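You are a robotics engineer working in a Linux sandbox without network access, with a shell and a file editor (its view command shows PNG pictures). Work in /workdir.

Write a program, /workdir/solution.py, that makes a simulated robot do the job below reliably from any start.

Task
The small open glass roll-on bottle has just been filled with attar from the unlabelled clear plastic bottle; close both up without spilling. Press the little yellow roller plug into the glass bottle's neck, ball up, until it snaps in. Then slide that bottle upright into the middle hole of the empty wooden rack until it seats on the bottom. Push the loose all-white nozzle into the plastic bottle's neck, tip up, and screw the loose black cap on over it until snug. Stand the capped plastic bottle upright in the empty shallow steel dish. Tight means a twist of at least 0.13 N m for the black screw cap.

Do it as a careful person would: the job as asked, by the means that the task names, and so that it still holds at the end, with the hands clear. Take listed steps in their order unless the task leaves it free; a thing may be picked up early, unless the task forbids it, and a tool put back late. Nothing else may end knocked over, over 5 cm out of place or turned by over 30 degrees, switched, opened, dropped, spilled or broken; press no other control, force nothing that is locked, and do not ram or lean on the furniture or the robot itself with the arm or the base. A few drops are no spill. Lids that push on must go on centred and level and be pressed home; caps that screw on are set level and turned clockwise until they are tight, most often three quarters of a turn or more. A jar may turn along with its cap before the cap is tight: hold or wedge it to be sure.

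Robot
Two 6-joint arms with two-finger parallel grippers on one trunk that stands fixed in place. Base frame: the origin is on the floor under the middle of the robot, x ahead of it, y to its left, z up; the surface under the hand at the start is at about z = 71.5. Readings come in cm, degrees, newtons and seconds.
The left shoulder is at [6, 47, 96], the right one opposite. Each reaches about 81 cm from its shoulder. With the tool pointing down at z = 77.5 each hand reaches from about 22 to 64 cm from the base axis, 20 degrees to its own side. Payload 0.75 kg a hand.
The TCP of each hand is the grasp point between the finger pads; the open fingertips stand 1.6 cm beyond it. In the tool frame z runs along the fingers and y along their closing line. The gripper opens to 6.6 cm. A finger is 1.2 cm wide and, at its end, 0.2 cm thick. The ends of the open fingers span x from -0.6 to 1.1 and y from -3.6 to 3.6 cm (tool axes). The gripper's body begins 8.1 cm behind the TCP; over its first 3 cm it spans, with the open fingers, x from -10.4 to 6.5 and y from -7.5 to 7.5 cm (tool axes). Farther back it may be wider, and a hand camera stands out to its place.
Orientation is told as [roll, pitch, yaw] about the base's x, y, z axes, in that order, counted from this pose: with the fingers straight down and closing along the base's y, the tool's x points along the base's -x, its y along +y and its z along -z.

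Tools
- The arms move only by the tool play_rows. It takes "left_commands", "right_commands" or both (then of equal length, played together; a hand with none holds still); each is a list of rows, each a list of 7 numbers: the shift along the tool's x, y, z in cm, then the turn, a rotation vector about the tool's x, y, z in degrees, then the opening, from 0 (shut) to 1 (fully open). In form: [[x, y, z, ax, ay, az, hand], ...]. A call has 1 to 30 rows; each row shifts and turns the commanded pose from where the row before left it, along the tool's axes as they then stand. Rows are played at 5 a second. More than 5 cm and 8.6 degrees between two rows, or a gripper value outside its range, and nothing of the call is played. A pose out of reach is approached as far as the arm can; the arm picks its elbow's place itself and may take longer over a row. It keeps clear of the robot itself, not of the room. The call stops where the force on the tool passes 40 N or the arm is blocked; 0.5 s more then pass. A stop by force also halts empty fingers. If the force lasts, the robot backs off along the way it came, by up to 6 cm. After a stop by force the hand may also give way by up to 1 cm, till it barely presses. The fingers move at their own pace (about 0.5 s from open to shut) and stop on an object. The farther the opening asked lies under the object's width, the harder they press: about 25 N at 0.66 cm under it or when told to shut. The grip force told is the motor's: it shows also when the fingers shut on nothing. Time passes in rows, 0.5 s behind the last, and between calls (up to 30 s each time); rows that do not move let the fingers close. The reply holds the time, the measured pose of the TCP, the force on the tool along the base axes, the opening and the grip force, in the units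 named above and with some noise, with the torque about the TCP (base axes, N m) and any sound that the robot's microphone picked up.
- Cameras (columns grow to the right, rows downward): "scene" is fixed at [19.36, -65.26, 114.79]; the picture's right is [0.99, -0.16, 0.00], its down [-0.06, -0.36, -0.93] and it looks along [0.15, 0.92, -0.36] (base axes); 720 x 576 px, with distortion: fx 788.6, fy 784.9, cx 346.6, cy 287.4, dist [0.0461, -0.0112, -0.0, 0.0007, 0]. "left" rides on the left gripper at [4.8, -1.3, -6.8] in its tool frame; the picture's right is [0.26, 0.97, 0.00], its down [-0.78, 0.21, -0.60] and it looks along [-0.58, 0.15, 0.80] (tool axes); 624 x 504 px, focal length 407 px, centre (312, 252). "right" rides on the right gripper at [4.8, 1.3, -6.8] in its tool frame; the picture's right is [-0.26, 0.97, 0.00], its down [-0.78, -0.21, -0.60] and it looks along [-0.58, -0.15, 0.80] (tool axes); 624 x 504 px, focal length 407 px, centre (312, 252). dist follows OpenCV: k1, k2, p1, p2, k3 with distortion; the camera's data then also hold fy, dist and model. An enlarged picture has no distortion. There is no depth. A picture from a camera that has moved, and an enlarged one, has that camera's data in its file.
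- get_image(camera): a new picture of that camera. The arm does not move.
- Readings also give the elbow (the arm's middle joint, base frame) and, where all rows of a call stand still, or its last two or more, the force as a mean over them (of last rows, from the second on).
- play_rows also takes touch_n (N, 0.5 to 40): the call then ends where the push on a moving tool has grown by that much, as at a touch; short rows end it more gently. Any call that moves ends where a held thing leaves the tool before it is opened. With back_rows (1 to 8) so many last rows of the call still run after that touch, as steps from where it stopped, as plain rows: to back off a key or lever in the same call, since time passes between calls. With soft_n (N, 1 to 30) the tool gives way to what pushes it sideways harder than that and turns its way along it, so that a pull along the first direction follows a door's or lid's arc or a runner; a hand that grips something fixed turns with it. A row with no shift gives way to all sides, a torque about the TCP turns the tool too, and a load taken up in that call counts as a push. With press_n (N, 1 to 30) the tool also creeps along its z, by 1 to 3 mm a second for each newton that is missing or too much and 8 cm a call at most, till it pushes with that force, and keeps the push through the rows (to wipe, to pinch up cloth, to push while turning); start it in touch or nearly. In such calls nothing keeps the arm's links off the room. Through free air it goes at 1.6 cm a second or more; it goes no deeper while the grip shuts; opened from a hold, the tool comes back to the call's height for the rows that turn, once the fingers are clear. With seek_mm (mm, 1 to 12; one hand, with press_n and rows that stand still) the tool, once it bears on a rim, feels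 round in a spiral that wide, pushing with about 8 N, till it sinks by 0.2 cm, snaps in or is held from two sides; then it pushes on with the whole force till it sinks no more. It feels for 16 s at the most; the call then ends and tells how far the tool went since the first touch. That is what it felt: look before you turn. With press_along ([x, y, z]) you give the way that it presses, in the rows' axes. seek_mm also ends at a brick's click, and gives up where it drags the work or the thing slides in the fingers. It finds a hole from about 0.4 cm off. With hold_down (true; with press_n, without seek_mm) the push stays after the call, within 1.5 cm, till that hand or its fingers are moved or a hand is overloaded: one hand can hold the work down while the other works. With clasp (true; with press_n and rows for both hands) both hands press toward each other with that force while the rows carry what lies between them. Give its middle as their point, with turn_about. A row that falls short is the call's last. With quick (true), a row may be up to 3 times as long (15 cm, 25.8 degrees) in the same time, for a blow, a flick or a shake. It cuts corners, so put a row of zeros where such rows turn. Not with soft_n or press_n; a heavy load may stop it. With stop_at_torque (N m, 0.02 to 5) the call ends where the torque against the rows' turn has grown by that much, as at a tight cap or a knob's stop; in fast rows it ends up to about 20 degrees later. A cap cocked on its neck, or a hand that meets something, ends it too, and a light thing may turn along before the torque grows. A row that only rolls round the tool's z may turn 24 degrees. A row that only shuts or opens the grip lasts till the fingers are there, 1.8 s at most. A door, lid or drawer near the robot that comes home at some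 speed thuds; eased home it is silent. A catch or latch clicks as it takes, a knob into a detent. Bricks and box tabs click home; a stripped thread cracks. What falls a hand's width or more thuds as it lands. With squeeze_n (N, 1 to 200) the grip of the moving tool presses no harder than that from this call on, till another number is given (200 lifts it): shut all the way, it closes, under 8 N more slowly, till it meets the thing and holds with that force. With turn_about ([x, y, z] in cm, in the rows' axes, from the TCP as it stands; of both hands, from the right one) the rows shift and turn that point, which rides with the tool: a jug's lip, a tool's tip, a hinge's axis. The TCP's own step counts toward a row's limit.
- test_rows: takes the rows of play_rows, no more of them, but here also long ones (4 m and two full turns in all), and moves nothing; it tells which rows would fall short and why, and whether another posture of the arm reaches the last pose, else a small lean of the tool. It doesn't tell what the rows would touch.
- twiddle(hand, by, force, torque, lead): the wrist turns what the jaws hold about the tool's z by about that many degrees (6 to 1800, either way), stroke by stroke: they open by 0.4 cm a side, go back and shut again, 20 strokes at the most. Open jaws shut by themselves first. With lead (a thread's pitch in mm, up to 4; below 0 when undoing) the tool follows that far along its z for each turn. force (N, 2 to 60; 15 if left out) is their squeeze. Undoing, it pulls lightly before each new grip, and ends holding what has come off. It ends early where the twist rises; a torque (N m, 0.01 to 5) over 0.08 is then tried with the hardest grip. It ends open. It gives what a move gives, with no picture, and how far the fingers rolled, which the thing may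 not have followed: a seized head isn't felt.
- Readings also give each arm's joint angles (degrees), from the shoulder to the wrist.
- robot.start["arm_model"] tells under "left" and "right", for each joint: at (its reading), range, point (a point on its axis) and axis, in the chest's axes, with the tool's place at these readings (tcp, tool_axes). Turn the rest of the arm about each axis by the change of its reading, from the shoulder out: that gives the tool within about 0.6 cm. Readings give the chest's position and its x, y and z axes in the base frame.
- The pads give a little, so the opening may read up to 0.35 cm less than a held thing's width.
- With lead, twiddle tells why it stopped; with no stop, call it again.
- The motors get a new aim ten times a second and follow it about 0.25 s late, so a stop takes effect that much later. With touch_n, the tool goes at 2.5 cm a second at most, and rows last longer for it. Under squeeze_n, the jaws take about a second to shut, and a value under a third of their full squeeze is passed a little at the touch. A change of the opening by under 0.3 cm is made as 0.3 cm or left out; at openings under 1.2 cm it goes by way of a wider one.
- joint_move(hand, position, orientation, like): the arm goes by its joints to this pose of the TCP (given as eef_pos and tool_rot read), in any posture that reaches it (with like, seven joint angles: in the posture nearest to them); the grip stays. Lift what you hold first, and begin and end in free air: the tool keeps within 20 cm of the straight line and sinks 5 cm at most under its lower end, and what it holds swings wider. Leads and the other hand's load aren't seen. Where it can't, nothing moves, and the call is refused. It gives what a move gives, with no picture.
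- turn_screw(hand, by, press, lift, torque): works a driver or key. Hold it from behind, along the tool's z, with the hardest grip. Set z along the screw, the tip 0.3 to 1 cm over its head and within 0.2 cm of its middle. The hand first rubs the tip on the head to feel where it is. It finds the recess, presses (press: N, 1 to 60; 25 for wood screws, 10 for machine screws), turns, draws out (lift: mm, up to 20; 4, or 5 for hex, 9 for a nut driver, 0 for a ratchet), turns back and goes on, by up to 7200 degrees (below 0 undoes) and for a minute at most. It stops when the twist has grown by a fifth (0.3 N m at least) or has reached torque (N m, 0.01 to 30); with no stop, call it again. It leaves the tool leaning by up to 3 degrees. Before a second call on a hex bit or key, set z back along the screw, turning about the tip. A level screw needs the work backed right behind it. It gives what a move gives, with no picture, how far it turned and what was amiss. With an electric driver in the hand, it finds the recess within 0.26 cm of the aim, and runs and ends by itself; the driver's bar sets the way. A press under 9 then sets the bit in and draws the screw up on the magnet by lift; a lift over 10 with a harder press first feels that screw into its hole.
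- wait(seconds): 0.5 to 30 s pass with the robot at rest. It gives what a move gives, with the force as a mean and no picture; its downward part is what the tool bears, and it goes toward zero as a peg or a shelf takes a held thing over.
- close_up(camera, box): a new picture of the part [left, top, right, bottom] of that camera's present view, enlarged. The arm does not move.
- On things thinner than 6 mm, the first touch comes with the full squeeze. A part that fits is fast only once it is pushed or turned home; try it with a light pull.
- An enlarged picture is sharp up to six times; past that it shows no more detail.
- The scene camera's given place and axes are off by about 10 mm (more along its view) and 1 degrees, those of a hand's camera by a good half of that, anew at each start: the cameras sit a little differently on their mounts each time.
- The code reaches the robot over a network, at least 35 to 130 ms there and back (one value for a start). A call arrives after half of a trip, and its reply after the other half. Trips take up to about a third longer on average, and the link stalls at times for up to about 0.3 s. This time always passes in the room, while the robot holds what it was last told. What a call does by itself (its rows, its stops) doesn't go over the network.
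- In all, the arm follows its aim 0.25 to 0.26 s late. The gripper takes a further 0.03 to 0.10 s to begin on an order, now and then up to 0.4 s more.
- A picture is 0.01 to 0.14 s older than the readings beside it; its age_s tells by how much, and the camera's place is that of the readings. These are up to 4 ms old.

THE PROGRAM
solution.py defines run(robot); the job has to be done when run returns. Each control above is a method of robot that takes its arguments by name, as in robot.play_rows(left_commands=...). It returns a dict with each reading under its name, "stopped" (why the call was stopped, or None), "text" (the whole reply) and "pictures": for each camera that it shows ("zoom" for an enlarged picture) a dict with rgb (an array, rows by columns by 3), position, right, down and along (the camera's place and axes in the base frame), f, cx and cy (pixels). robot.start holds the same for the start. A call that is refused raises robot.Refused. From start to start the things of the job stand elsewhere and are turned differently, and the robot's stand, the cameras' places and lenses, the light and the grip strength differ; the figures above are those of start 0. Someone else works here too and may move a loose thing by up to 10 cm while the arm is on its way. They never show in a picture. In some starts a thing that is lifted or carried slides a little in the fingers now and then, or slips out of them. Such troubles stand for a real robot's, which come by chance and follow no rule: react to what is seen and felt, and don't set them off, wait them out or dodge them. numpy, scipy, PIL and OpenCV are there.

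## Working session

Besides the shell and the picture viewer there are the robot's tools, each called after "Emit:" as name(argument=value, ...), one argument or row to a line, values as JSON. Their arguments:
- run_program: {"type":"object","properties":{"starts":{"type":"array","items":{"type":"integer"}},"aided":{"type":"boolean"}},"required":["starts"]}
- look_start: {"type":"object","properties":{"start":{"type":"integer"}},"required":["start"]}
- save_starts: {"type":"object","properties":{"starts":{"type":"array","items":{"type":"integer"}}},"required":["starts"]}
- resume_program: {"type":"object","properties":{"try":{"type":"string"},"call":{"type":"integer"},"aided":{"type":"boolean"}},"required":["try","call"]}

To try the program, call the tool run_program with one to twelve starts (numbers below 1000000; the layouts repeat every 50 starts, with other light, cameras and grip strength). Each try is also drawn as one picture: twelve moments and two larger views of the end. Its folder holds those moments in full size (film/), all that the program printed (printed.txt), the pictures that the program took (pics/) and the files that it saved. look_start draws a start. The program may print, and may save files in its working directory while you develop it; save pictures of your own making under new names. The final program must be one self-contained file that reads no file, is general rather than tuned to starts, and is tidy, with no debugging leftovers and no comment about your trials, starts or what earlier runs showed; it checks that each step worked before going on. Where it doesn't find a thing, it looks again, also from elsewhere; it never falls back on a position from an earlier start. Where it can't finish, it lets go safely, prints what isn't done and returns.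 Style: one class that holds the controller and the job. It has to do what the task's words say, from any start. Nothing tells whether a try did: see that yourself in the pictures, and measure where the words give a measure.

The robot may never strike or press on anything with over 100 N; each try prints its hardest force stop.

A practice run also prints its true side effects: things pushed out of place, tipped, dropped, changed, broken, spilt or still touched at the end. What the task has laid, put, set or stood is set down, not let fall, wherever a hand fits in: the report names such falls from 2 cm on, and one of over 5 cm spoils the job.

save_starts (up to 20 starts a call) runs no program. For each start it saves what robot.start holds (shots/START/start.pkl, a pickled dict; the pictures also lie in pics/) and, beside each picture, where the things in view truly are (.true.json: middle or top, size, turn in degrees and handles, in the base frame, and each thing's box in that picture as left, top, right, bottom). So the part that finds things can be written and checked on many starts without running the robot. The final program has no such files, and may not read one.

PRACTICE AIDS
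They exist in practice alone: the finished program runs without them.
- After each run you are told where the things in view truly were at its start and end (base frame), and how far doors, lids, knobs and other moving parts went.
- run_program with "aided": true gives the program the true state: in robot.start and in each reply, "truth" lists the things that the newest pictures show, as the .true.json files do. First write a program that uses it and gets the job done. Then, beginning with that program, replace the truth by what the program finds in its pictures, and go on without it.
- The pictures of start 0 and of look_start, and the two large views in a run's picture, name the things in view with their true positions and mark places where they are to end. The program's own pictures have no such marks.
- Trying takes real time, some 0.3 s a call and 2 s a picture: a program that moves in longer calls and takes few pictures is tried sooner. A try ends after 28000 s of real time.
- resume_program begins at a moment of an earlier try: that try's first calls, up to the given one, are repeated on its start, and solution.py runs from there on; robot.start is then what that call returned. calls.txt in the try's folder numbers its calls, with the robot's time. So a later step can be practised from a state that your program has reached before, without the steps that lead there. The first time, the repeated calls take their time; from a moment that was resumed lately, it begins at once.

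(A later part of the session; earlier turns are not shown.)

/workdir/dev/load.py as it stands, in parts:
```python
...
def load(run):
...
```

```bash
cd /workdir; cat src/p2_vision.py; cat dev/harness.py; cat dev/x_a.py
```

```text
# ---------------------------------------------------------------- the things

# profile: (radius, height) from foot to top.
# blob, to search by: (channel, height, inner radius, outer radius, full contrast between the two).
# rings, to measure by: (radius, height, first and last degree from the side that faces the camera, channel).
# The channels are those in which the inside is the brighter.
# grip: the fingertips' height; width: what the jaws then read; seat: the foot's height when home on its bottle;
# rim: the height at which the next part meets it.
SHAPES = {
    "rack": dict(
        profile=[(3.2, 0), (3.2, 3.1)], spread=3.6 * np.arange(-2, 3), floor=0.8, hole=2.2),
    "dish": dict(
        profile=[(4.0, 0), (5.0, 1.7)], blob=("blue", 0.7, 3.4, 6.2, 1.0), floor=0.4,
        rings=[(4.95, 1.7, 0, 360, "pale")]),
    "plug": dict(
        profile=[(0.48, 0), (0.62, 0.8), (0.53, 1.2), (0.2, 1.6)], blob=("yellow", 1.0, 0.3, 1.6, 0.5),
        rings=[(0.62, 0.77, -96, 96, "yellow"), (0.43, 1.35, 130, 230, "green")],
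        grip=1.07, width=0.86, seat=5.83, rim=1.6),
    "nozzle": dict(
        profile=[(0.92, 0), (1.0, 1.27), (0.25, 2.15)], blob=("blue", 1.1, 0.6, 2.2, 0.9),
        rings=[(0.99, 1.27, 80, 280, "blue"), (0.92, 0.02, -50, 50, "pale")],
        grip=1.55, width=0.52, seat=8.07, rim=1.27),
    "cap": dict(
        profile=[(1.29, 0), (1.29, 2.6)], blob=("black", 1.3, 0.6, 3.1, 0.6),
        rings=[(1.27, 2.57, 60, 300, "black"), (1.28, 0.02, -60, 60, "-blue")],
        grip=1.1, width=2.44, seat=7.95, rim=2.6),
    "plastic bottle": dict(
        profile=[(2.3, 0), (2.3, 7.0), (1.3, 9.15)], blob=("blue", 7.95, 1.08, 3.6, 0.5),
        rings=[(1.185, 7.95, -70, 70, "white"), (0.985, 7.9, 120, 240, "-white")],
        grip=8.1, width=2.1, rim=9.15),
    "glass bottle": dict(
        profile=[(0.9, 0), (0.9, 5.2), (0.67, 6.6)], blob=("pale", 5.8, 0.4, 1.7, 0.2),
        rings=[(0.665, 6.57, 100, 260, "blue"), (0.505, 6.6, 0, 360, "-blue")],
        grip=4.0, width=1.7, rim=6.6),
}
# The corners of a finger in the tool frame, with y counted from its pad: four at the tip, four at the root.
FINGER = np.array([[0.8, 0.17, 1.69], [0.81, 0, 1.69], [-0.18, 0, 1.675], [-0.18, 0.17, 1.675],
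                   [1.62, 1.965, -2.4], [1.62, 0.4, -2.4], [-1.66, 0.4, -2.4], [-1.66, 1.965, -2.4]])


def make_thing(name):
    return SimpleNamespace(**{"name": name, "foot": None, "yaw": 0.0, "spread": [0.0], **SHAPES[name]})


def height_of(thing):
    return thing.profile[-1][1]


def top_of(thing):
    """The height of a thing's top over the table."""
    return thing.foot[2] - TABLE + height_of(thing)


def opening_for(thing):
    return thing.width + 2.0


def mark_of(thing):
    """The point on a thing's axis that its rings lie round."""
    return UP * np.mean([ring[1] for ring in thing.rings])


def crown(bottle, part):
    """From now on a bottle is known by the part that sits on it."""
    bottle.profile = bottle.profile + [(radius, height + part.seat) for radius, height in part.profile]
    bottle.rings = [(radius, height + part.seat, *rest) for radius, height, *rest in part.rings]
    bottle.blob = (part.blob[0], part.blob[1] + part.seat, *part.blob[2:])
    bottle.rim = part.seat + part.rim
    if part.width > bottle.width:
        bottle.grip, bottle.width = part.seat + part.grip, part.width


def pillars(thing):
    """A thing as upright cylinders: x, y and z of the top, and the radius."""
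    return np.array([np.r_[thing.foot + rotation(UP * thing.yaw) @ [along, 0, height], radius]
                     for along in thing.spread for radius, height in thing.profile])


def holes(rack):
    return np.array([rack.foot + rotation(UP * rack.yaw) @ [along, 0, height_of(rack)] for along in rack.spread])


# ---------------------------------------------------------------- pictures

CELL = 0.2
PLAN = np.stack(np.meshgrid(np.arange(14, 72, CELL), np.arange(-44, 44, CELL)), -1)  # the table that is searched


def make_view(arm, picture, opening):
    few = picture["rgb"][::6, ::6].reshape(-1, 3).astype(np.float32)
    wood = few[(few[:, 0] > 1.25 * few[:, 2]) & (few[:, 0] > 1.15 * few[:, 1]) & (few[:, 2] > 0.35 * few[:, 0] + 8)]
    return refresh(SimpleNamespace(
        arm=arm, joints=arm.joints.copy(), torques=weight_torques(arm, arm.joints), opening=opening, sightings=[],
        rgb=picture["rgb"], wood=np.median(wood if len(wood) > 200 else few, axis=0), focal=picture["f"],
        centre=np.array([picture["cx"], picture["cy"]]) - 0.5))


def refresh(view):
    """Place a view by what is now known of its arm's errors, and mask the fingers."""
    view.eye, view.axes = camera_pose(view.arm, view.joints, view.arm.errors, view.torques)
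    view.clear = np.ones(view.rgb.shape[:2], np.float32)
    for side in (-1, 1):
        corners = finger_corners(view, side, view.arm.errors)
        corners[4:] += 0.7 * (corners[4:] - corners[:4])
        hide(view.clear, pixels(view, corners), 0.008 * view.focal)
    return view


def finger_corners(view, side, errors):
    tcp, axes = flange(view.arm, view.joints, errors, view.torques)
    return tcp + ((FINGER + [0, view.opening / 2, 0]) * [1, side, 1] + errors[24:27]) @ axes.T


def hide(mask, corners, margin):
    hull = cv2.convexHull(np.clip(corners, -3e4, 3e4).astype(np.int32))
    cv2.fillPoly(mask, [hull], 0)
    cv2.polylines(mask, [hull], True, 0, max(1, int(2 * margin)))


def cover(view, things):
    """A copy of a view's mask that leaves out these things too."""
    mask, angles = view.clear.copy(), np.arange(12) * np.pi / 6
    circle = np.c_[np.cos(angles), np.sin(angles), 0 * angles]
    for thing in things:
        hide(mask, pixels(view, np.vstack([pillar[:3] + pillar[3] * circle for pillar in pillars(thing)])), 3)
    return mask


def pixels(view, points):
    rays = (points - view.eye) @ view.axes
    return view.centre + view.focal * rays[..., :2] / np.maximum(rays[..., 2:], 0.5)


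def trace_back(view, pixel, z):
    ray = view.axes @ np.r_[(pixel - view.centre) / view.focal, 1]
    return view.eye + ray * (z - view.eye[2]) / ray[2]


def sample(image, places):
    return cv2.remap(image, places.astype(np.float32), None, cv2.INTER_LINEAR)


def channel(view, name, blur, window=np.s_[:, :]):
    """One feature of a picture's colours, with the table's colour as the unit. A leading minus turns it round."""
    if name.startswith("-"):
        return -channel(view, name[1:], blur, window)
    rgb = cv2.GaussianBlur(view.rgb[window].astype(np.float32), (0, 0), blur)
    red, green, blue = np.moveaxis(rgb / view.wood, -1, 0)
    return {"blue": lambda: blue, "green": lambda: green, "black": lambda: blue - 2 * red,
            "yellow": lambda: 2 * green - red - blue, "pale": lambda: 3 * (blue - red) / (red + blue + 0.2),
            "white": lambda: np.maximum(rgb.min(2) - 150, 0) / 50}[name]()


# ---------------------------------------------------------------- outlines
# An outline is a list of strokes: (points along a line, channel), brighter on the left as the camera sees it.


def ring_outline(view, rings, foot):
    strokes = []
    for radius, height, first, last, name in rings:
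        angles = heading(view.eye - foot) + np.arange(first, last + 1, 6) * DEG
        strokes.append((foot + np.c_[radius * np.cos(angles), radius * np.sin(angles), height + 0 * angles], name))
    return strokes


def hole_outline(rack, middle, yaw):
    corners = rack.hole / 2 * np.array([[1, 1, 0], [-1, 1, 0], [-1, -1, 0], [1, -1, 0]]) @ rotation(UP * yaw).T
    return [(middle + np.linspace(one, other, 13)[1:-1], "-green")
            for one, other in zip(corners, np.roll(corners, -1, axis=0))]


def finger_outline(view, side):
    corners = finger_corners(view, side, view.arm.errors)
    corners[4:] = corners[:4] + 0.4 * (corners[4:] - corners[:4])
    edge = corners[[4, 0, 1, 2, 6][::side]]
    return [(np.linspace(one, other, 4 + int(10 * np.linalg.norm(other - one))), "-green")
            for one, other in zip(edge, edge[1:])]


def match(view, outline, reach):
    """Shift an outline by up to so many cm till it lies on the picture's edges.
    Returns the shift in pixels, how well it fits (0 to 1) and the share of it that is in sight."""
    scale = view.focal / np.linalg.norm(outline[0][0][0] - view.eye)
    lines = [pixels(view, points) for points, _ in outline]
    spots = np.vstack([(line[1:] + line[:-1]) / 2 for line in lines])
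    lefts = np.vstack([np.diff(line, axis=0)[:, ::-1] * [1, -1] for line in lines])
    lefts /= np.linalg.norm(lefts, axis=1)[:, None] + 1e-9
    names = np.concatenate([[name] * (len(points) - 1) for points, name in outline])
    shift, reach, coarse = np.zeros(2), reach * scale, np.clip(0.03 * scale, 1.0, 3.5)
    corner = np.maximum(spots.min(0) - reach - 20, 0).astype(int)
    end = np.minimum(spots.max(0) + reach + 20, view.arm.size).astype(int)
    if np.any(end - corner < 20):
        return shift, 0.0, 0.0
    window, best = np.s_[corner[1]:end[1], corner[0]:end[0]], 0.0
    for blur, step in ((coarse, max(coarse, reach / 80)), (1.0, 0.3 * coarse), (1.0, 0.08 * coarse)):
        steps = step * np.arange(-int(reach / step), int(reach / step) + 1)
        shifts = shift + np.stack(np.meshgrid(steps, steps), -1).reshape(-1, 1, 2)
        seen, fits = sample(view.clear, spots + shift[None, None])[0] > 0.99, np.zeros(len(shifts))
        for name in set(names[seen]):
            image, part = channel(view, name, blur, window), seen & (names == name)
            places, across = spots[part] + shifts - corner, lefts[part] * blur
            rise = sample(image, places + across) - sample(image, places - across)
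            fits += (rise / (np.abs(rise) + 0.15)).sum(1) / seen.sum()
        shift, reach, best = shifts[fits.argmax(), 0] if seen.any() else shift, 1.3 * step, max(best, fits.max())
    return shift, best, seen.mean()


def fit_rings(view, thing, foot, reach):
    """Where a thing's foot lies at this height, how well it fits there and the share of it in sight."""
    mark = mark_of(thing)
    for span in (reach, 0.1):
        shift, fit, share = match(view, ring_outline(view, thing.rings, foot), span)
        foot = trace_back(view, pixels(view, foot + mark) + shift, foot[2] + mark[2]) - mark
    return foot, fit, share


def fit_depth(view, thing, foot, reach):
    """The same, with the height left open as well: it shows in the size of the rings."""
    feet, fits, shares = zip(*(fit_rings(view, thing, foot + UP * rise, reach) for rise in np.linspace(-0.9, 0.9, 13)))
    weights = np.maximum(np.array(fits) - 0.85 * max(fits), 0) + 1e-9
    return np.average(feet, axis=0, weights=weights), max(fits), max(shares)


# ---------------------------------------------------------------- searching


def plan_view(view, image, height):
    """A picture as if seen straight from above, true for what lies at this height."""
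    return sample(image, pixels(view, np.dstack([PLAN, np.full(PLAN.shape[:2], TABLE + height)])))


def ring_kernel(radius):
    size = int(radius / CELL + 0.5)
    kernel, angles = np.zeros((2 * size + 1,) * 2, np.uint8), np.arange(16) * np.pi / 8
    kernel[tuple(np.rint(size + radius / CELL * np.array([np.cos(angles), np.sin(angles)])).astype(int))] = 1
    return kernel


def blob_map(view, clear, name, height, inner, outer):
    """How much brighter than its surroundings each place is, and where that can be told."""
    near = np.linalg.norm(PLAN - view.eye[:2], axis=-1) < 1.5 * (view.eye[2] - TABLE)
    seen = (near & (plan_view(view, clear, height) > 0.99)).astype(np.float32)
    plan = plan_view(view, channel(view, name, 1.5), height)
    core = cv2.filter2D(plan, -1, ring_kernel(inner) / ring_kernel(inner).sum())
    soft = cv2.blur(plan * seen, (5, 5)) / (cv2.blur(seen, (5, 5)) + 1e-3)
    around = cv2.dilate(soft * seen - 9 * (1 - seen), ring_kernel(outer))
    seen = cv2.erode(seen, ring_kernel(0.8 * inner + 0.4))
    return seen * (core - around), seen


def peaks(scores, count, spacing):
    scores, found = scores.copy(), []
    for _ in range(count):
        best = np.unravel_index(scores.argmax(), scores.shape)
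        found.append((PLAN[best], scores[best]))
        scores[np.linalg.norm(PLAN - PLAN[best], axis=-1) < spacing] = -9
    return found


def find_holes(view, rack):
    """The rack's holes from right to left, as a row of evenly spaced dark blobs; None unless all of them show."""
    scores = blob_map(view, view.clear, "-green", height_of(rack), 0.4, 1.8)[0]
    spots = np.array(sorted((place for place, score in peaks(scores, 12, 2.0) if score > 0.45), key=lambda p: p[1]))
    for one, other in itertools.combinations(spots, 2):
        gaps = np.linalg.norm(np.linspace(one, other, len(rack.spread))[:, None] - spots, axis=-1)
        if abs(apart(one, other) / np.ptp(rack.spread) - 1) < 0.2 and gaps.min(1).max() < 0.8:
            return np.array([over(spot, height_of(rack)) for spot in spots[gaps.argmin(1)]])
    return None


def find_thing(views, thing, others):
    """Where a thing stands out in most views and shows its outline, the others aside; None if nowhere."""
    votes, count = [], 2
    for view in views:
        scores, seen = blob_map(view, cover(view, others), *thing.blob[:4])
        votes.append(np.clip(scores / thing.blob[4], 0, 1))
        count = count + seen
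    best, most = None, 0.04
    for place, score in peaks(cv2.blur((np.sum(votes, axis=0) - np.max(votes, axis=0)) / count, (3, 3)), 3, 3.0):
        fits = [fit_rings(view, thing, over(place, 0), 0.8) for view in views]
        feet, fits = ([found[i] for found in fits if found[2] > 0.6] for i in (0, 1))
        if len(feet) > 1 and score * np.median(fits) > most:
            best, most = np.median(feet, axis=0), score * np.median(fits)
    return best


# ---------------------------------------------------------------- calibration


def sight(view, name, offset, point, outline, reach, least=0.9):
    """Note where in a view a point of a thing lies, if its outline is there."""
    shift, fit, share = match(view, outline, reach)
    if fit > 0.35 and share > least:
        view.sightings.append((name, np.array(offset, float), pixels(view, point) + shift))


def sight_holes(view, rack, middles, reach):
    for along, middle in zip(rack.spread, middles):
        outline = hole_outline(rack, middle, heading(middles[-1] - middles[0]))
        sight(view, rack.name, [along, 0, height_of(rack)], middle, outline, reach, 0.65)


def sight_fingers(views, reach):
    """The fingers stand still in an arm's views, so a blend of the views shows them on a plain ground."""
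    blend = SimpleNamespace(**vars(views[0]))
    blend.rgb, blend.clear = np.percentile([view.rgb for view in views], 70, axis=0), np.ones_like(blend.clear)
    for side in (-1, 1):
        tip = finger_corners(blend, side, blend.arm.errors)[1]
        sight(blend, "finger", [0, side, 0], tip, finger_outline(blend, side), reach)


def calibrate(arms, views, things):
< truncated lines 315-358 >
...r=getattr(s._r,name)(**kw)
            except s.Refused as e:
                s.log.append((name,kw,None)); s.p('REFUSED',name,e); raise
            for t in r.get('truth',[]): s.T[t['name']]=t
            s.t=r.get('time',s.t)
            s.log.append((name,kw,{**r,'pictures':{c:{k:v for k,v in p.items() if k!='rgb'} for c,p in r['pictures'].items()}}))
            L=[l for l in r['text'].split('\n') if l and not l.startswith(('stops so','left_','right_','time','chest','truth','left joints','right joints'))]
            if 'time' in r and (L or r['stopped']): s.p('   TEXT',r['stopped'],' / '.join(L)[:160] if not r['stopped'] else '')
            return r
        return call
    def p(s,*a): print('#%d t%.0f'%(len(s.log),s.t),*a,file=s.out,flush=True)
    def c(s,n): return np.array(s.T[NM[n.split()[0]]]['centre'])
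    def tr(s,n):
        t=s.T.get(NM[n.split()[0]]);return '' if t is None else '%s%s/%d'%(n[:4],t['centre'],t['tilt'])
    def save(s): pickle.dump(dict(start=s.start,log=s.log,states=s.states),open('log.pkl','wb'))
def instrument(R,job):
    """log what the job does"""
    G=globals();fit0=G['fit_rings'];cal0=G['calibrate'];S={'in':0}
    def cal(arms,views,things):
        m=cal0(arms,views,things);R.p('calibrate %.2f'%m,[sum(len(v.sightings) for v in views if v.arm is a) for a in arms],*[a.errors[24:] for a in arms],'max sigma',[round(float(np.abs(a.errors/ERRORS).max()),1) for a in arms]);return m
    G['calibrate']=cal;m0=job.spot;fd0=G['fit_depth']
    def spot(arm,thing,reach,fitter=fit0):
        def fit(view,thing,foot,reach):
            G['fit_rings']=fit0
            f,q,sh=fitter(view,thing,foot,reach)
            R.p('   measure'+('' if fitter is fit0 else '3d'),thing.name,f,'moved',(f-foot) if fitter is fit0 else job.pose(arm)[1].T@(f-foot),'fit %.2f share %.2f'%(q,sh),R.tr(thing.name));im=(view.rgb*(.7+.3*view.clear[...,None])).astype(np.uint8)
            for pts,_ in ring_outline(view,thing.rings,f):
                for u in pixels(view,pts): cv2.circle(im,tuple((np.clip(u,-999,999)*16).astype(int)),30,(255,0,0),-1,cv2.LINE_AA,4)
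            cv2.putText(im,'%d %s %.2f'%(len(R.log),thing.name[:7],q),(5,30),0,1,(0,255,0),2);Image.fromarray(im).save('v%03d.jpg'%len(R.log))
            return f,q,sh
        G['fit_rings']=fit
        try: return m0(arm,thing,reach)
        finally: G['fit_rings']=fit0
    job.spot=spot
    def show(a):
        if isinstance(a,SimpleNamespace): return a.name
        if isinstance(a,np.ndarray) and a.shape==(3,3): return 'yaw%.0f/lean%.0f'%(yaw_of(a)/DEG,np.arccos(-a[2,2])/DEG)
        if isinstance(a,(list,tuple)): return '['+' '.join(show(x) for x in a)+']'
        return '%.2f'%a if isinstance(a,float) else str(a)
    def state(arm):
        tip=TIP if arm.load is None else arm.hold;p,A=job.pose(arm,tip)
        return '%s %s w%.2f F%s'%(p,'' if arm.load is None else 'hold%s %s'%(arm.hold,R.tr(arm.load.name)),job.width(arm),job.reply[arm.name+'_wrist_force'])+' Mz%.2f'%job.twist(arm)
    def wrapm(name,before,after):
        f=getattr(job,name,None)
        if f is None: return
        def g(*a,**k):
            if before:
                R.p(name,*[show(x) for x in a])
                if not a: R.states[len(R.log)]=(name,pickle.dumps({k:v for k,v in vars(job).items() if k not in('robot','reply') and not callable(v)}))
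            S['in']+=name.startswith(('measure','check_hold'))
            try: r=f(*a,**k)
            except Trouble as e:
                if not a: R.p('TROUBLE',name,e,short_tb())
                raise
            finally: S['in']-=name.startswith(('measure','check_hold'))
            if after and (name!='play' or S.get('play')): R.p('  /'+name,'' if r is None else show(r),state(a[0]))
            return r
        setattr(job,name,g)
    for n in BEFORE+AFTER: wrapm(n,n in BEFORE,n in AFTER)
    play0=job.play
    def play(arm,commands,**k):
        import sys;r=play0(arm,commands,**k)
        if sys._getframe(1).f_code.co_name not in('move','nudge','grip'): R.p('    play',sys._getframe(1).f_code.co_name,state(arm))
        return r
    job.play=play
    read0=job.read;W={}
    def read(reply):
        read0(reply)
        for n in NM:
            t=R.T.get(NM[n])
            if t is None: continue
            c=np.array(t['centre']);held=[a for a in job.arms if a.load is not None and a.load.name.split()[0]==n]
            if held:
                a=held[0];tcp,A=job.pose(a,np.zeros(3));h=A.T@(c-tcp);dz=t['foot_top_z'][0]-a.load.foot[2]
                if n in W and W[n][0] and abs(dz-W[n][2])>.19 and job.holds(a): R.p('!!SLID',n,'%.2f'%(dz-W[n][2]),state(a))
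                W[n]=(1,c,dz,t['tilt'])
            else:
                if n in W and not W[n][0] and (np.linalg.norm(c-W[n][1])>1.5 or abs(t['tilt']-W[n][3])>15) and all(a.load is None or a.load.name[:2]+n[:2] not in('glpl','plno','plca') for a in job.arms): R.p('!!MOVED',n,W[n][1],R.tr(n),*[job.pose(a)[0] for a in job.arms])
                W[n]=(0,c,0,t['tilt'])
    job.read=read
    pr0=job.place_rack
    def pr(views,*a):
        f=job.rack.foot.copy();pr0(views,*a);R.p('   rack',job.rack.foot-f,[len(v.sightings) for v in views],R.tr('rack'))
    job.place_rack=pr
    st0=job.take_stock
    def stock(views,things):
        r=st0(views,things);R.p('stock',*['%s %s'%(t.name[:4],None if t.foot is None else (t.foot[:2]-R.c(t.name)[:2] if R.tr(t.name) else t.foot[:2])) for t in things]);return r
    job.take_stock=stock
BEFORE=['survey','plug_glass','rack_glass','fit_nozzle','screw_cap','tighten_cap','dish_plastic','pick','enter','haul','set_down','steady','regrip','clear_hands']
AFTER=['settle','take','pick_','release','haul_',]
def restore(R,job,run,call):
    D=pickle.load(open('/workdir/runs/%s/log.pkl'%run,'rb'));vars(job).update(pickle.loads(D['states'][call][1]));R.log=D['log'][:call];R.states={k:v for k,v in D['states'].items() if k<call}
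    for n,kw,r in R.log:
        for t in (r or {}).get('truth',[]): R.T[t['name']]=t

def resumed(robot,run,step):
    R=Recorder(robot);job=AttarJob.__new__(AttarJob);job.robot=R;job.reply=robot.start
    D=pickle.load(open('/workdir/runs/%s/log.pkl'%run,'rb'));call=[k for k,(n,b) in sorted(D['states'].items()) if n==step][0];R.start=D['start'];restore(R,job,run,call);instrument(R,job);return R,job
def mark(R,job,name): R.states[len(R.log)]=(name,pickle.dumps({k:v for k,v in vars(job).items() if k not in('robot','reply') and not callable(v)}))
def short_tb(): return ' < '.join('%s:%d'%(f.name,f.lineno) for f in traceback.extract_tb(__import__('sys').exc_info()[2])[::-1] if f.name!='g')
def reshape(job):
    """resumed states hold the shapes of their time: take the present ones for loose parts"""
    for t in job.things:
        if t.profile==SHAPES[t.name]['profile']: vars(t).update(SHAPES[t.name])
def go(robot,run,step,steps):
    R,job=resumed(robot,run,step);reshape(job);upgrade(job)
    try:
        for s in steps: getattr(job,s)() if isinstance(s,str) else s(R,job)
        mark(R,job,'end')
    except Exception as e: R.p('FAIL',repr(e),short_tb());print(e)
    finally: R.save()
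def upgrade(job):
    if not hasattr(job,'loose'): job.loose=list(job.things);job.edge=job.rack.foot[0]-30
    job.snaps=getattr(job,'snaps',0)
    for a in job.arms: a.origin=getattr(a,'origin',None)
def run(robot):
    R=Recorder(robot);job=AttarJob(R);instrument(R,job)
    try: job.work();mark(R,job,'end');R.p('END',*[R.tr(n) for n in NM])
    except Exception as e: R.p('FAIL',repr(e),short_tb());print(repr(e))
    finally: R.save()
```

```bash
cd /workdir; cat sum.sh show.sh; ls runs | tail -12; ls runs/039_start203 runs/039_start203/film; ./show.sh 039_start203 | tail -60
```

```text
#!/bin/bash
# one-screen summary of a batch: ./sum.sh 038
for d in /workdir/runs/$1_*; do echo "== $(basename $d) $(tail -1 $d/o.txt | cut -d' ' -f1-2) twists:$(grep -c 'play twist_in' $d/o.txt) regrips:$(grep -c ' regrip ' $d/o.txt)"; grep -E 'TROUBLE|!!|FAIL|REFUSED|TEXT [^N]' $d/o.txt | sed 's/hold\[[^]]*\]//; s/  */ /g' | cut -c1-150 | head -${2:-8}; done
#!/bin/bash
sed 's/hold\[[^]]*\]//; s/share 1.00//; s/  */ /g' /workdir/runs/$1/o.txt | cut -c1-170
038_start208
038_start209
038_start214
038_start217
039_start200
039_start203
039_start208
039_start209
039_start214
039_start216
039_start217
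039_start228
runs/039_start203:
calls.txt
film
film.png
log.pkl
o.txt
pics
printed.txt
solution.py
v085.jpg
v088.jpg
v115.jpg
v118.jpg
v127.jpg
v374.jpg

runs/039_start203/film:
00_0s.png
01_22s.png
02_58s.png
03_83s.png
04_114s.png
05_143s.png
06_204s.png
07_253s.png
08_313s.png
09_390s.png
10_541s.png
11_632s.png
#100 t133 /take [ 28.43 -11.7 71.5 ] glas[29.0, -11.7, 74.8]/1 w1.68 F[1.3, 2.1, 0.4] Mz-0.02
#100 t133 haul right [35. 1. 71.5] yaw134/lean10 1.20
#102 t137 set_down right [35. 1. 71.5] yaw134/lean10
#104 t139 play lower [34.91 1.04 71.47] glas[35.5, 1.3, 74.8]/1 w1.68 F[-3.3, -5.5, 6.8] Mz-0.00
#105 t140 play let_go [34.88 0.97 71.52] glas[35.4, 1.3, 74.9]/1 w1.68 F[-10.4, -17.9, -0.8] Mz-0.03
#107 t143 /release [34.87 0.99 79.35] w3.68 F[4.4, 6.7, -7.1] Mz0.01
#107 t143 pick left plug yaw-113/lean0
#115 t157 measure plug [37.68 5.77 71.5 ] moved [0.01 0.03 0. ] fit 0.76 plug[38.0, 6.0, 72.3]/0
#118 t160 measure plug [37.68 5.73 71.5 ] moved [ 0. -0.04 0. ] fit 0.86 plug[38.0, 6.0, 72.3]/0
#121 t162 play settle [37.6 5.71 73.37] w2.90 F[-4.1, 5.9, -0.2] Mz0.04
#121 t162 /settle True [37.6 5.71 73.37] w2.90 F[-4.1, 5.9, -0.2] Mz0.04
#125 t166 play settle [37.64 5.75 72.59] w2.90 F[-1.0, 1.8, -0.7] Mz0.03
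#125 t166 /settle True [37.64 5.75 72.59] w2.90 F[-1.0, 1.8, -0.7] Mz0.03
#127 t167 measure plug [37.69 5.71 71.5 ] moved [ 0.02 -0.01 0. ] fit 0.87 plug[38.0, 6.0, 72.3]/0
#128 t168 play settle [37.7 5.68 72.64] w2.90 F[-8.3, 11.0, -0.1] Mz0.06
#128 t168 /settle True [37.7 5.68 72.64] w2.90 F[-8.3, 11.0, -0.1] Mz0.06
#130 t170 /take [37.84 5.65 71.5 ] plug[38.2, 5.8, 72.5]/2 w0.87 F[-9.2, 10.5, 0.9] Mz0.03
#130 t170 enter left glass bottle yaw2/lean0 0.30
#130 t170 haul left [37.06 1.22 71.5 ] yaw2/lean0 9.10
#132 t177 TEXT stopped in row 18 (left hand): the held thing left the tool; the commanded pose is now the measured one 
#132 t177 TROUBLE plug_glass the left hand was stopped on its way move:653 < travel:710 < haul:983 < enter:1033 < press_in:1065 < plug_glass:1131
#132 t177 clear_hands
#133 t178 play let_go [37.12 1.21 80.74] plug[37.9, 7.6, 69.9]/180 w0.00 F[-3.7, 6.8, -6.5] Mz-0.00
#135 t180 /release [37.33 1.14 84.83] w2.90 F[-1.0, 2.1, -8.7] Mz-0.02
#135 t180 survey
#213 t282 calibrate 0.17 [16, 27] [0.06 0.09 0.01] [ 0.04 -0.06 0.01] max sigma [2.8, 2.7]
#213 t282 stock dish [-0.25 0.14] plug None nozz [-0.07 0.1 ] cap [-0.3 0.17]
#213 t282 calibrate 0.35 [47, 49] [0.06 0.07 0.01] [ 0.03 -0.13 0.02] max sigma [3.0, 2.8]
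#213 t282 calibrate 0.39 [49, 49] [0.07 0.07 0.02] [ 0.03 -0.13 0.03] max sigma [3.0, 2.8]
#213 t282 stock dish [-0.55 -0.25] plug None nozz [-0.28 -0.1 ] cap [-0.63 -0.1 ] plas [-0.44 -0.07] glas [-0.41 -0.1 ]
#213 t282 TROUBLE survey the plug isn't to be seen survey:776
#213 t282 clear_hands
#213 t282 survey
#291 t392 calibrate 0.11 [12, 27] [-0. -0.01 0.01] [ 0.04 -0.03 0.01] max sigma [2.7, 2.7]
#291 t392 stock dish [-0.87 -0.11] plug None nozz [-0.43 0.12] cap [-0.96 -0.11]
#291 t392 calibrate 0.39 [47, 48] [0.06 0.07 0. ] [ 0.01 -0.12 -0. ] max sigma [3.0, 2.7]
#291 t392 calibrate 0.46 [49, 48] [0.07 0.06 0.01] [ 0.01 -0.11 -0. ] max sigma [3.0, 2.7]
#291 t392 stock dish [-0.58 -0.28] plug None nozz [-0.29 -0.15] cap [-0.62 -0.16] plas [-0.45 -0.13] glas [-0.41 -0.17]
#291 t392 TROUBLE survey the plug isn't to be seen survey:776
#291 t392 clear_hands
#291 t392 survey
#369 t503 calibrate 0.16 [16, 27] [0.06 0.08 0.01] [ 0.02 -0.07 0.02] max sigma [2.8, 2.7]
#369 t503 stock dish [-0.39 0.13] plug [25.37 1.81] nozz [-0.14 0.12] cap [-0.41 0.17]
#369 t503 calibrate 0.51 [51, 52] [0.07 0.05 0.02] [ 0.03 -0.11 0.03] max sigma [3.0, 2.8]
#369 t503 calibrate 0.61 [53, 52] [0.08 0.05 0.02] [ 0.03 -0.11 0.04] max sigma [3.0, 2.8]
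#369 t503 stock dish [-0.59 -0.29] plug [25.21 1.37] nozz [-0.28 -0.14] cap [-0.65 -0.15] plas [-0.46 -0.14] glas [-0.42 -0.15]
#369 t503 plug_glass
#369 t503 pick left plug yaw-29/lean0
#374 t517 measure plug [50.87 22.25 71.5 ] moved [0.05 0.48 0. ] fit 0.28 plug[25.0, 21.0, 69.9]/180
#374 t517 TROUBLE plug_glass the plug isn't where it was measure:823 < pick:928 < press_in:1063 < plug_glass:1131
#374 t517 clear_hands
#375 t518 survey
#453 t619 calibrate 0.14 [12, 27] [-0.01 -0.02 -0. ] [ 0.06 -0.06 0.01] max sigma [2.6, 2.8]
#453 t619 stock dish [-1.19 -0.06] plug None nozz [-0.63 0.16] cap [-1.23 -0.08]
#453 t619 calibrate 0.42 [47, 49] [0.07 0.04 0.02] [ 0. -0.11 0.02] max sigma [3.0, 2.8]
#453 t619 calibrate 0.40 [49, 49] [0.06 0.06 0.04] [-0. -0.1 0.02] max sigma [3.0, 2.8]
#453 t619 stock dish [-0.56 -0.3 ] plug None nozz [-0.23 -0.19] cap [-0.6 -0.15] plas [-0.41 -0.15] glas [-0.37 -0.18]
#453 t619 TROUBLE survey the plug isn't to be seen survey:776
#453 t619 clear_hands
#455 t632 END plug[20.8, 25.8, 69.9]/180 glas[35.4, 1.3, 74.8]/0 rack[48.0, 6.0, 73.0]/0 nozz[33.0, 10.0, 72.6]/0 plas[30.0, 0.8, 76.1]/0 cap[33.0, -16.0, 72.8]/0 dish[44
```

```bash
cd /workdir; cat > dev/t17.py <<'E'
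import pickle,sys,numpy as np
D=pickle.load(open('/workdir/runs/%s/log.pkl'%sys.argv[1],'rb'));a,b=int(sys.argv[2]),int(sys.argv[3]);h=sys.argv[4];n=sys.argv[5]
for i in range(a,b):
    name,kw,r=D['log'][i]
    if r is None: print(i+1,name,'refused');continue
    t=[t for t in r.get('truth',[]) if n in t['name']]
    print(i+1,name,len(kw.get(h+'_commands',[])),r.get('time'),r.get(h+'_eef_pos'),r.get(h+'_grip_width'),r.get(h+'_wrist_force'),[(x['centre'],x['tilt']) for x in t],r['stopped'],[l for l in r['text'].split('\n') if 'heard' in l])
E
python3 dev/t17.py 039_start203 126 137 left plug; cat runs/039_start203/printed.txt | tail -30; ./show.sh 039_start208 | grep -A40 'rack_glass' | head -70
```

```text
127 close_up 0 None None None None [([38.0, 6.0, 72.3], 0)] None []
128 play_rows 1 167.7 [38.04, 5.66, 74.32] 2.9 [-8.3, 11.0, -0.1] [([38.0, 6.0, 72.3], 0)] None []
129 play_rows 1 168.7 [38.13, 5.57, 74.53] 0.87 [-9.3, 11.7, 1.3] [([38.2, 5.9, 72.5], 2)] None []
130 wait 0 169.8 [38.15, 5.55, 74.55] 0.87 [-9.2, 10.5, 0.9] [([38.2, 5.8, 72.5], 2)] None []
131 play_rows 8 172.1 [38.14, 5.58, 83.49] 0.87 [-1.6, 2.5, -8.7] [([38.2, 5.8, 81.4], 3)] None []
132 play_rows 18 176.6 [37.95, 1.78, 83.64] 0.0 [1.5, -2.9, 0.6] [([38.0, 7.5, 71.8], 180)] stopped in row 18 (left hand): the held thing left the tool; the commanded pose is now the measured one ['heard: thud']
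133 play_rows 2 177.6 [37.99, 1.7, 83.8] 0.0 [-3.7, 6.8, -6.5] [([37.9, 7.6, 69.9], 180)] None []
134 play_rows 1 178.6 [38.04, 1.72, 83.84] 2.9 [0.7, -0.4, -5.1] [([37.9, 7.6, 69.9], 180)] None []
135 play_rows 2 179.6 [38.11, 1.64, 86.52] 2.9 [-1.0, 2.1, -8.7] [([37.9, 7.6, 69.9], 180)] None []
136 play_rows 14 183.1 [28.24, 42.4, 97.91] 2.9 [11.7, -3.1, 1.1] [([37.7, 7.8, 69.9], 180)] None []
137 joint_move 0 183.9 [28.2, 42.42, 97.96] 2.9 [5.8, 0.6, -4.6] [([37.7, 7.8, 69.9], 180)] None []
Trouble: the left hand was stopped on its way.
Trouble: the plug isn't to be seen.
Trouble: the plug isn't to be seen.
Trouble: the plug isn't where it was.
Trouble: the plug isn't to be seen.
Not done: pressing the roller plug in, racking the glass bottle, pressing the nozzle in, screwing the cap on, tightening the cap, standing the bottle in the dish.
#150 t171 rack_glass
#156 t177 rack [0. 0. 0.] [5] rack[58.0, 11.0, 73.0]/0
#156 t177 pick left glass bottle yaw-83/lean25
#161 t182 measure glass bottle [34.88 9.14 71.5 ] moved [-0.24 0.44 0. ] fit 0.79 share 0.65 glas[35.2, 9.2, 74.8]/0
#164 t184 measure glass bottle [34.9 9.13 71.5 ] moved [ 0.02 -0.01 0. ] fit 0.78 glas[35.2, 9.2, 74.8]/0
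#166 t187 play settle [34.84 9.13 76.38] w3.67 F[2.3, -2.4, -0.6] Mz-0.04
#166 t187 /settle True [34.84 9.13 76.38] w3.67 F[2.3, -2.4, -0.6] Mz-0.04
#177 t196 play settle [34.95 9.2 75.47] w3.67 F[3.8, -2.5, -2.1] Mz0.02
#179 t197 play settle [34.89 9.18 75.47] w3.67 F[1.9, -1.9, -3.0] Mz0.05
#179 t197 /settle True [34.89 9.18 75.47] w3.67 F[1.9, -1.9, -3.0] Mz0.05
#181 t199 /take [34.88 9.13 71.5 ] glas[35.3, 9.2, 74.8]/0 w1.73 F[-1.2, 0.5, 0.4] Mz0.05
#181 t199 haul left [57.67 10.74 71.5 ] yaw-35/lean25 4.30
#188 t208 play settle [57.58 10.68 75.6 ] glas[58.0, 10.9, 78.9]/0 w1.73 F[-2.7, 1.4, -0.8] Mz-0.05
#189 t209 play settle [57.58 10.68 75.61] glas[58.0, 10.9, 78.9]/0 w1.73 F[-1.9, 1.3, -1.6] Mz-0.07
#189 t209 /settle False [57.58 10.68 75.61] glas[58.0, 10.9, 78.9]/0 w1.73 F[-1.9, 1.3, -1.6] Mz-0.07
#194 t213 play settle [57.71 10.77 74.87] glas[58.1, 11.0, 78.1]/0 w1.73 F[-12.8, 9.4, -0.1] Mz0.01
#203 t220 play settle [57.65 10.66 74.79] glas[58.0, 10.9, 78.0]/0 w1.73 F[-0.9, 0.7, -4.0] Mz0.01
#205 t222 play settle [57.59 10.7 74.8 ] glas[58.0, 10.9, 78.0]/0 w1.73 F[-1.9, 1.4, -3.5] Mz0.08
#205 t222 /settle False [57.59 10.7 74.8 ] glas[58.0, 10.9, 78.0]/0 w1.73 F[-1.9, 1.4, -3.5] Mz0.08
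#210 t225 play settle [57.9 10.58 74.64] glas[58.2, 10.8, 77.9]/1 w1.73 F[-7.6, 5.3, 1.3] Mz0.03
#210 t225 /settle False [57.9 10.58 74.64] glas[58.2, 10.8, 77.9]/1 w1.73 F[-7.6, 5.3, 1.3] Mz0.03
#210 t225 TROUBLE rack_glass the glass bottle doesn't go into the rack rack_glass:1141
#210 t225 clear_hands
#210 t225 haul left [34.9 9.13 71.5 ] yaw-83/lean25 1.20
#213 t232 set_down left [34.9 9.13 71.5 ] yaw-83/lean25
#215 t234 play lower [34.92 9.04 71.46] glas[35.4, 9.1, 74.8]/1 w1.72 F[-5.0, 4.3, 7.8] Mz-0.06
#216 t234 play let_go [34.92 9.03 71.47] glas[35.4, 9.1, 74.8]/1 w1.72 F[4.8, -4.0, -1.5] Mz0.04
#218 t237 /release [34.89 9.27 80.3 ] w3.72 F[-0.2, -1.2, -9.2] Mz0.08
#219 t239 survey
#297 t338 rack [-0.02 -0.05 0. ] [5, 5, 1, 0, 5, 0, 5, 3, 0, 5, 5, 5, 3, 5, 3, 2, 5, 0] rack[57.9, 11.0, 73.0]/0
#297 t338 stock dish [-0.44 -0.25] nozz [-0.27 -0.19] cap [-0.42 -0.17] plas [-0.34 0.1 ] glas [-0.27 -0.17]
#297 t338 rack_glass
#302 t346 rack [0. 0. 0.] [5] rack[57.9, 11.0, 73.0]/0
#302 t346 pick left glass bottle yaw-83/lean25
#307 t351 measure glass bottle [34.97 9.01 71.5 ] moved [-0.06 0.08 0. ] fit 0.78 glas[35.3, 9.1, 74.8]/0
#310 t354 measure glass bottle [34.98 8.99 71.5 ] moved [ 0. -0.02 0. ] fit 0.79 glas[35.3, 9.1, 74.8]/0
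#313 t357 play settle [34.82 9.03 76.3 ] w3.70 F[1.2, -1.4, -1.3] Mz-0.04
#315 t358 play settle [34.92 9.12 76.31] w3.70 F[-2.0, 1.8, -0.6] Mz0.04
#316 t359 play settle [34.93 9.11 76.32] w3.70 F[-1.2, 0.6, -1.0] Mz0.03
#316 t359 /settle False [34.93 9.11 76.32] w3.70 F[-1.2, 0.6, -1.0] Mz0.03
#320 t362 play settle [34.94 8.9 75.57] w3.70 F[-2.7, 1.4, -0.3] Mz-0.09
#322 t364 play settle [35.02 8.99 75.53] w3.70 F[-2.1, 3.4, -2.4] Mz-0.01
#322 t364 /settle True [35.02 8.99 75.53] w3.70 F[-2.1, 3.4, -2.4] Mz-0.01
#324 t366 /take [34.98 8.99 71.5 ] glas[35.4, 9.0, 74.8]/1 w1.73 F[-0.1, -0.9, -0.1] Mz-0.04
#324 t366 haul left [57.58 10.75 71.5 ] yaw-35/lean25 4.30
#328 t373 play settle [57.63 10.72 75.6 ] glas[58.1, 10.9, 78.8]/1 w1.73 F[-6.1, 2.9, -1.3] Mz-0.00
#328 t373 /settle True [57.63 10.72 75.6 ] glas[58.1, 10.9, 78.8]/1 w1.73 F[-6.1, 2.9, -1.3] Mz-0.00
#337 t380 play settle [57.6 10.79 74.78] glas[58.0, 11.0, 78.0]/0 w1.73 F[11.9, -8.1, -2.9] Mz0.03
#337 t380 /settle True [57.6 10.79 74.78] glas[58.0, 11.0, 78.0]/0 w1.73 F[11.9, -8.1, -2.9] Mz0.03
#342 t384 play settle [57.73 10.58 74.64] glas[58.1, 10.8, 77.9]/1 w1.73 F[-16.5, 13.0, 2.5] Mz0.05
#342 t384 /settle False [57.73 10.58 74.64] glas[58.1, 10.8, 77.9]/1 w1.73 F[-16.5, 13.0, 2.5] Mz0.05
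#342 t384 TROUBLE rack_glass the glass bottle doesn't go into the rack rack_glass:1141
#342 t384 clear_hands
#342 t384 haul left [34.98 8.99 71.5 ] yaw-83/lean25 1.20
#344 t389 !!MOVED rack [57.9 11. 73. ] rack[49.2, 10.6, 73.0]/0 [ 28.03 -41.87 96.42] [34.91 8.97 79.45]
#345 t390 set_down left [34.98 8.99 71.5 ] yaw-83/lean25
#347 t392 play lower [35.01 9.03 71.48] glas[35.5, 9.1, 74.8]/2 w1.72 F[-4.5, 4.8, 7.5] Mz-0.06
#348 t393 play let_go [35.03 9.05 71.49] glas[35.5, 9.1, 74.8]/2 w1.72 F[1.4, -1.2, -0.9] Mz0.06
#350 t396 /release [35.1 9.03 80.55] w3.72 F[0.6, -1.3, -9.7] Mz0.02
#351 t397 survey
#429 t496 rack [ 0.09 -0.06 0. ] [5, 5, 1, 0, 5, 3, 5, 3, 0, 5, 5, 5, 3, 5, 3, 2, 5, 1] rack[49.2, 10.6, 73.0]/0
#429 t496 stock dish [-0.48 -0.21] nozz [-0.26 -0.17] cap [-0.43 -0.22] plas [-0.41 -0.15] glas [-0.36 -0.14]
#429 t496 rack_glass
#434 t504 rack [0. 0. 0.] [5] rack[49.2, 10.6, 73.0]/0
#434 t504 pick left glass bottle yaw-53/lean10
#439 t508 measure glass bottle [35.12 8.79 71.5 ] moved [-0.02 0.03 0. ] fit 0.76 glas[35.5, 8.9, 74.8]/0
#442 t510 measure glass bottle [35.11 8.82 71.5 ] moved [-0.01 0.03 0. ] fit 0.78 glas[35.5, 8.9, 74.8]/0
#444 t513 play settle [35.08 8.83 76.47] w3.70 F[2.8, -4.8, -1.9] Mz-0.04
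#444 t513 /settle True [35.08 8.83 76.47] w3.70 F[2.8, -4.8, -1.9] Mz-0.04
#452 t519 play settle [35.1 8.85 75.45] w3.70 F[-4.4, 6.2, -0.4] Mz-0.05
```

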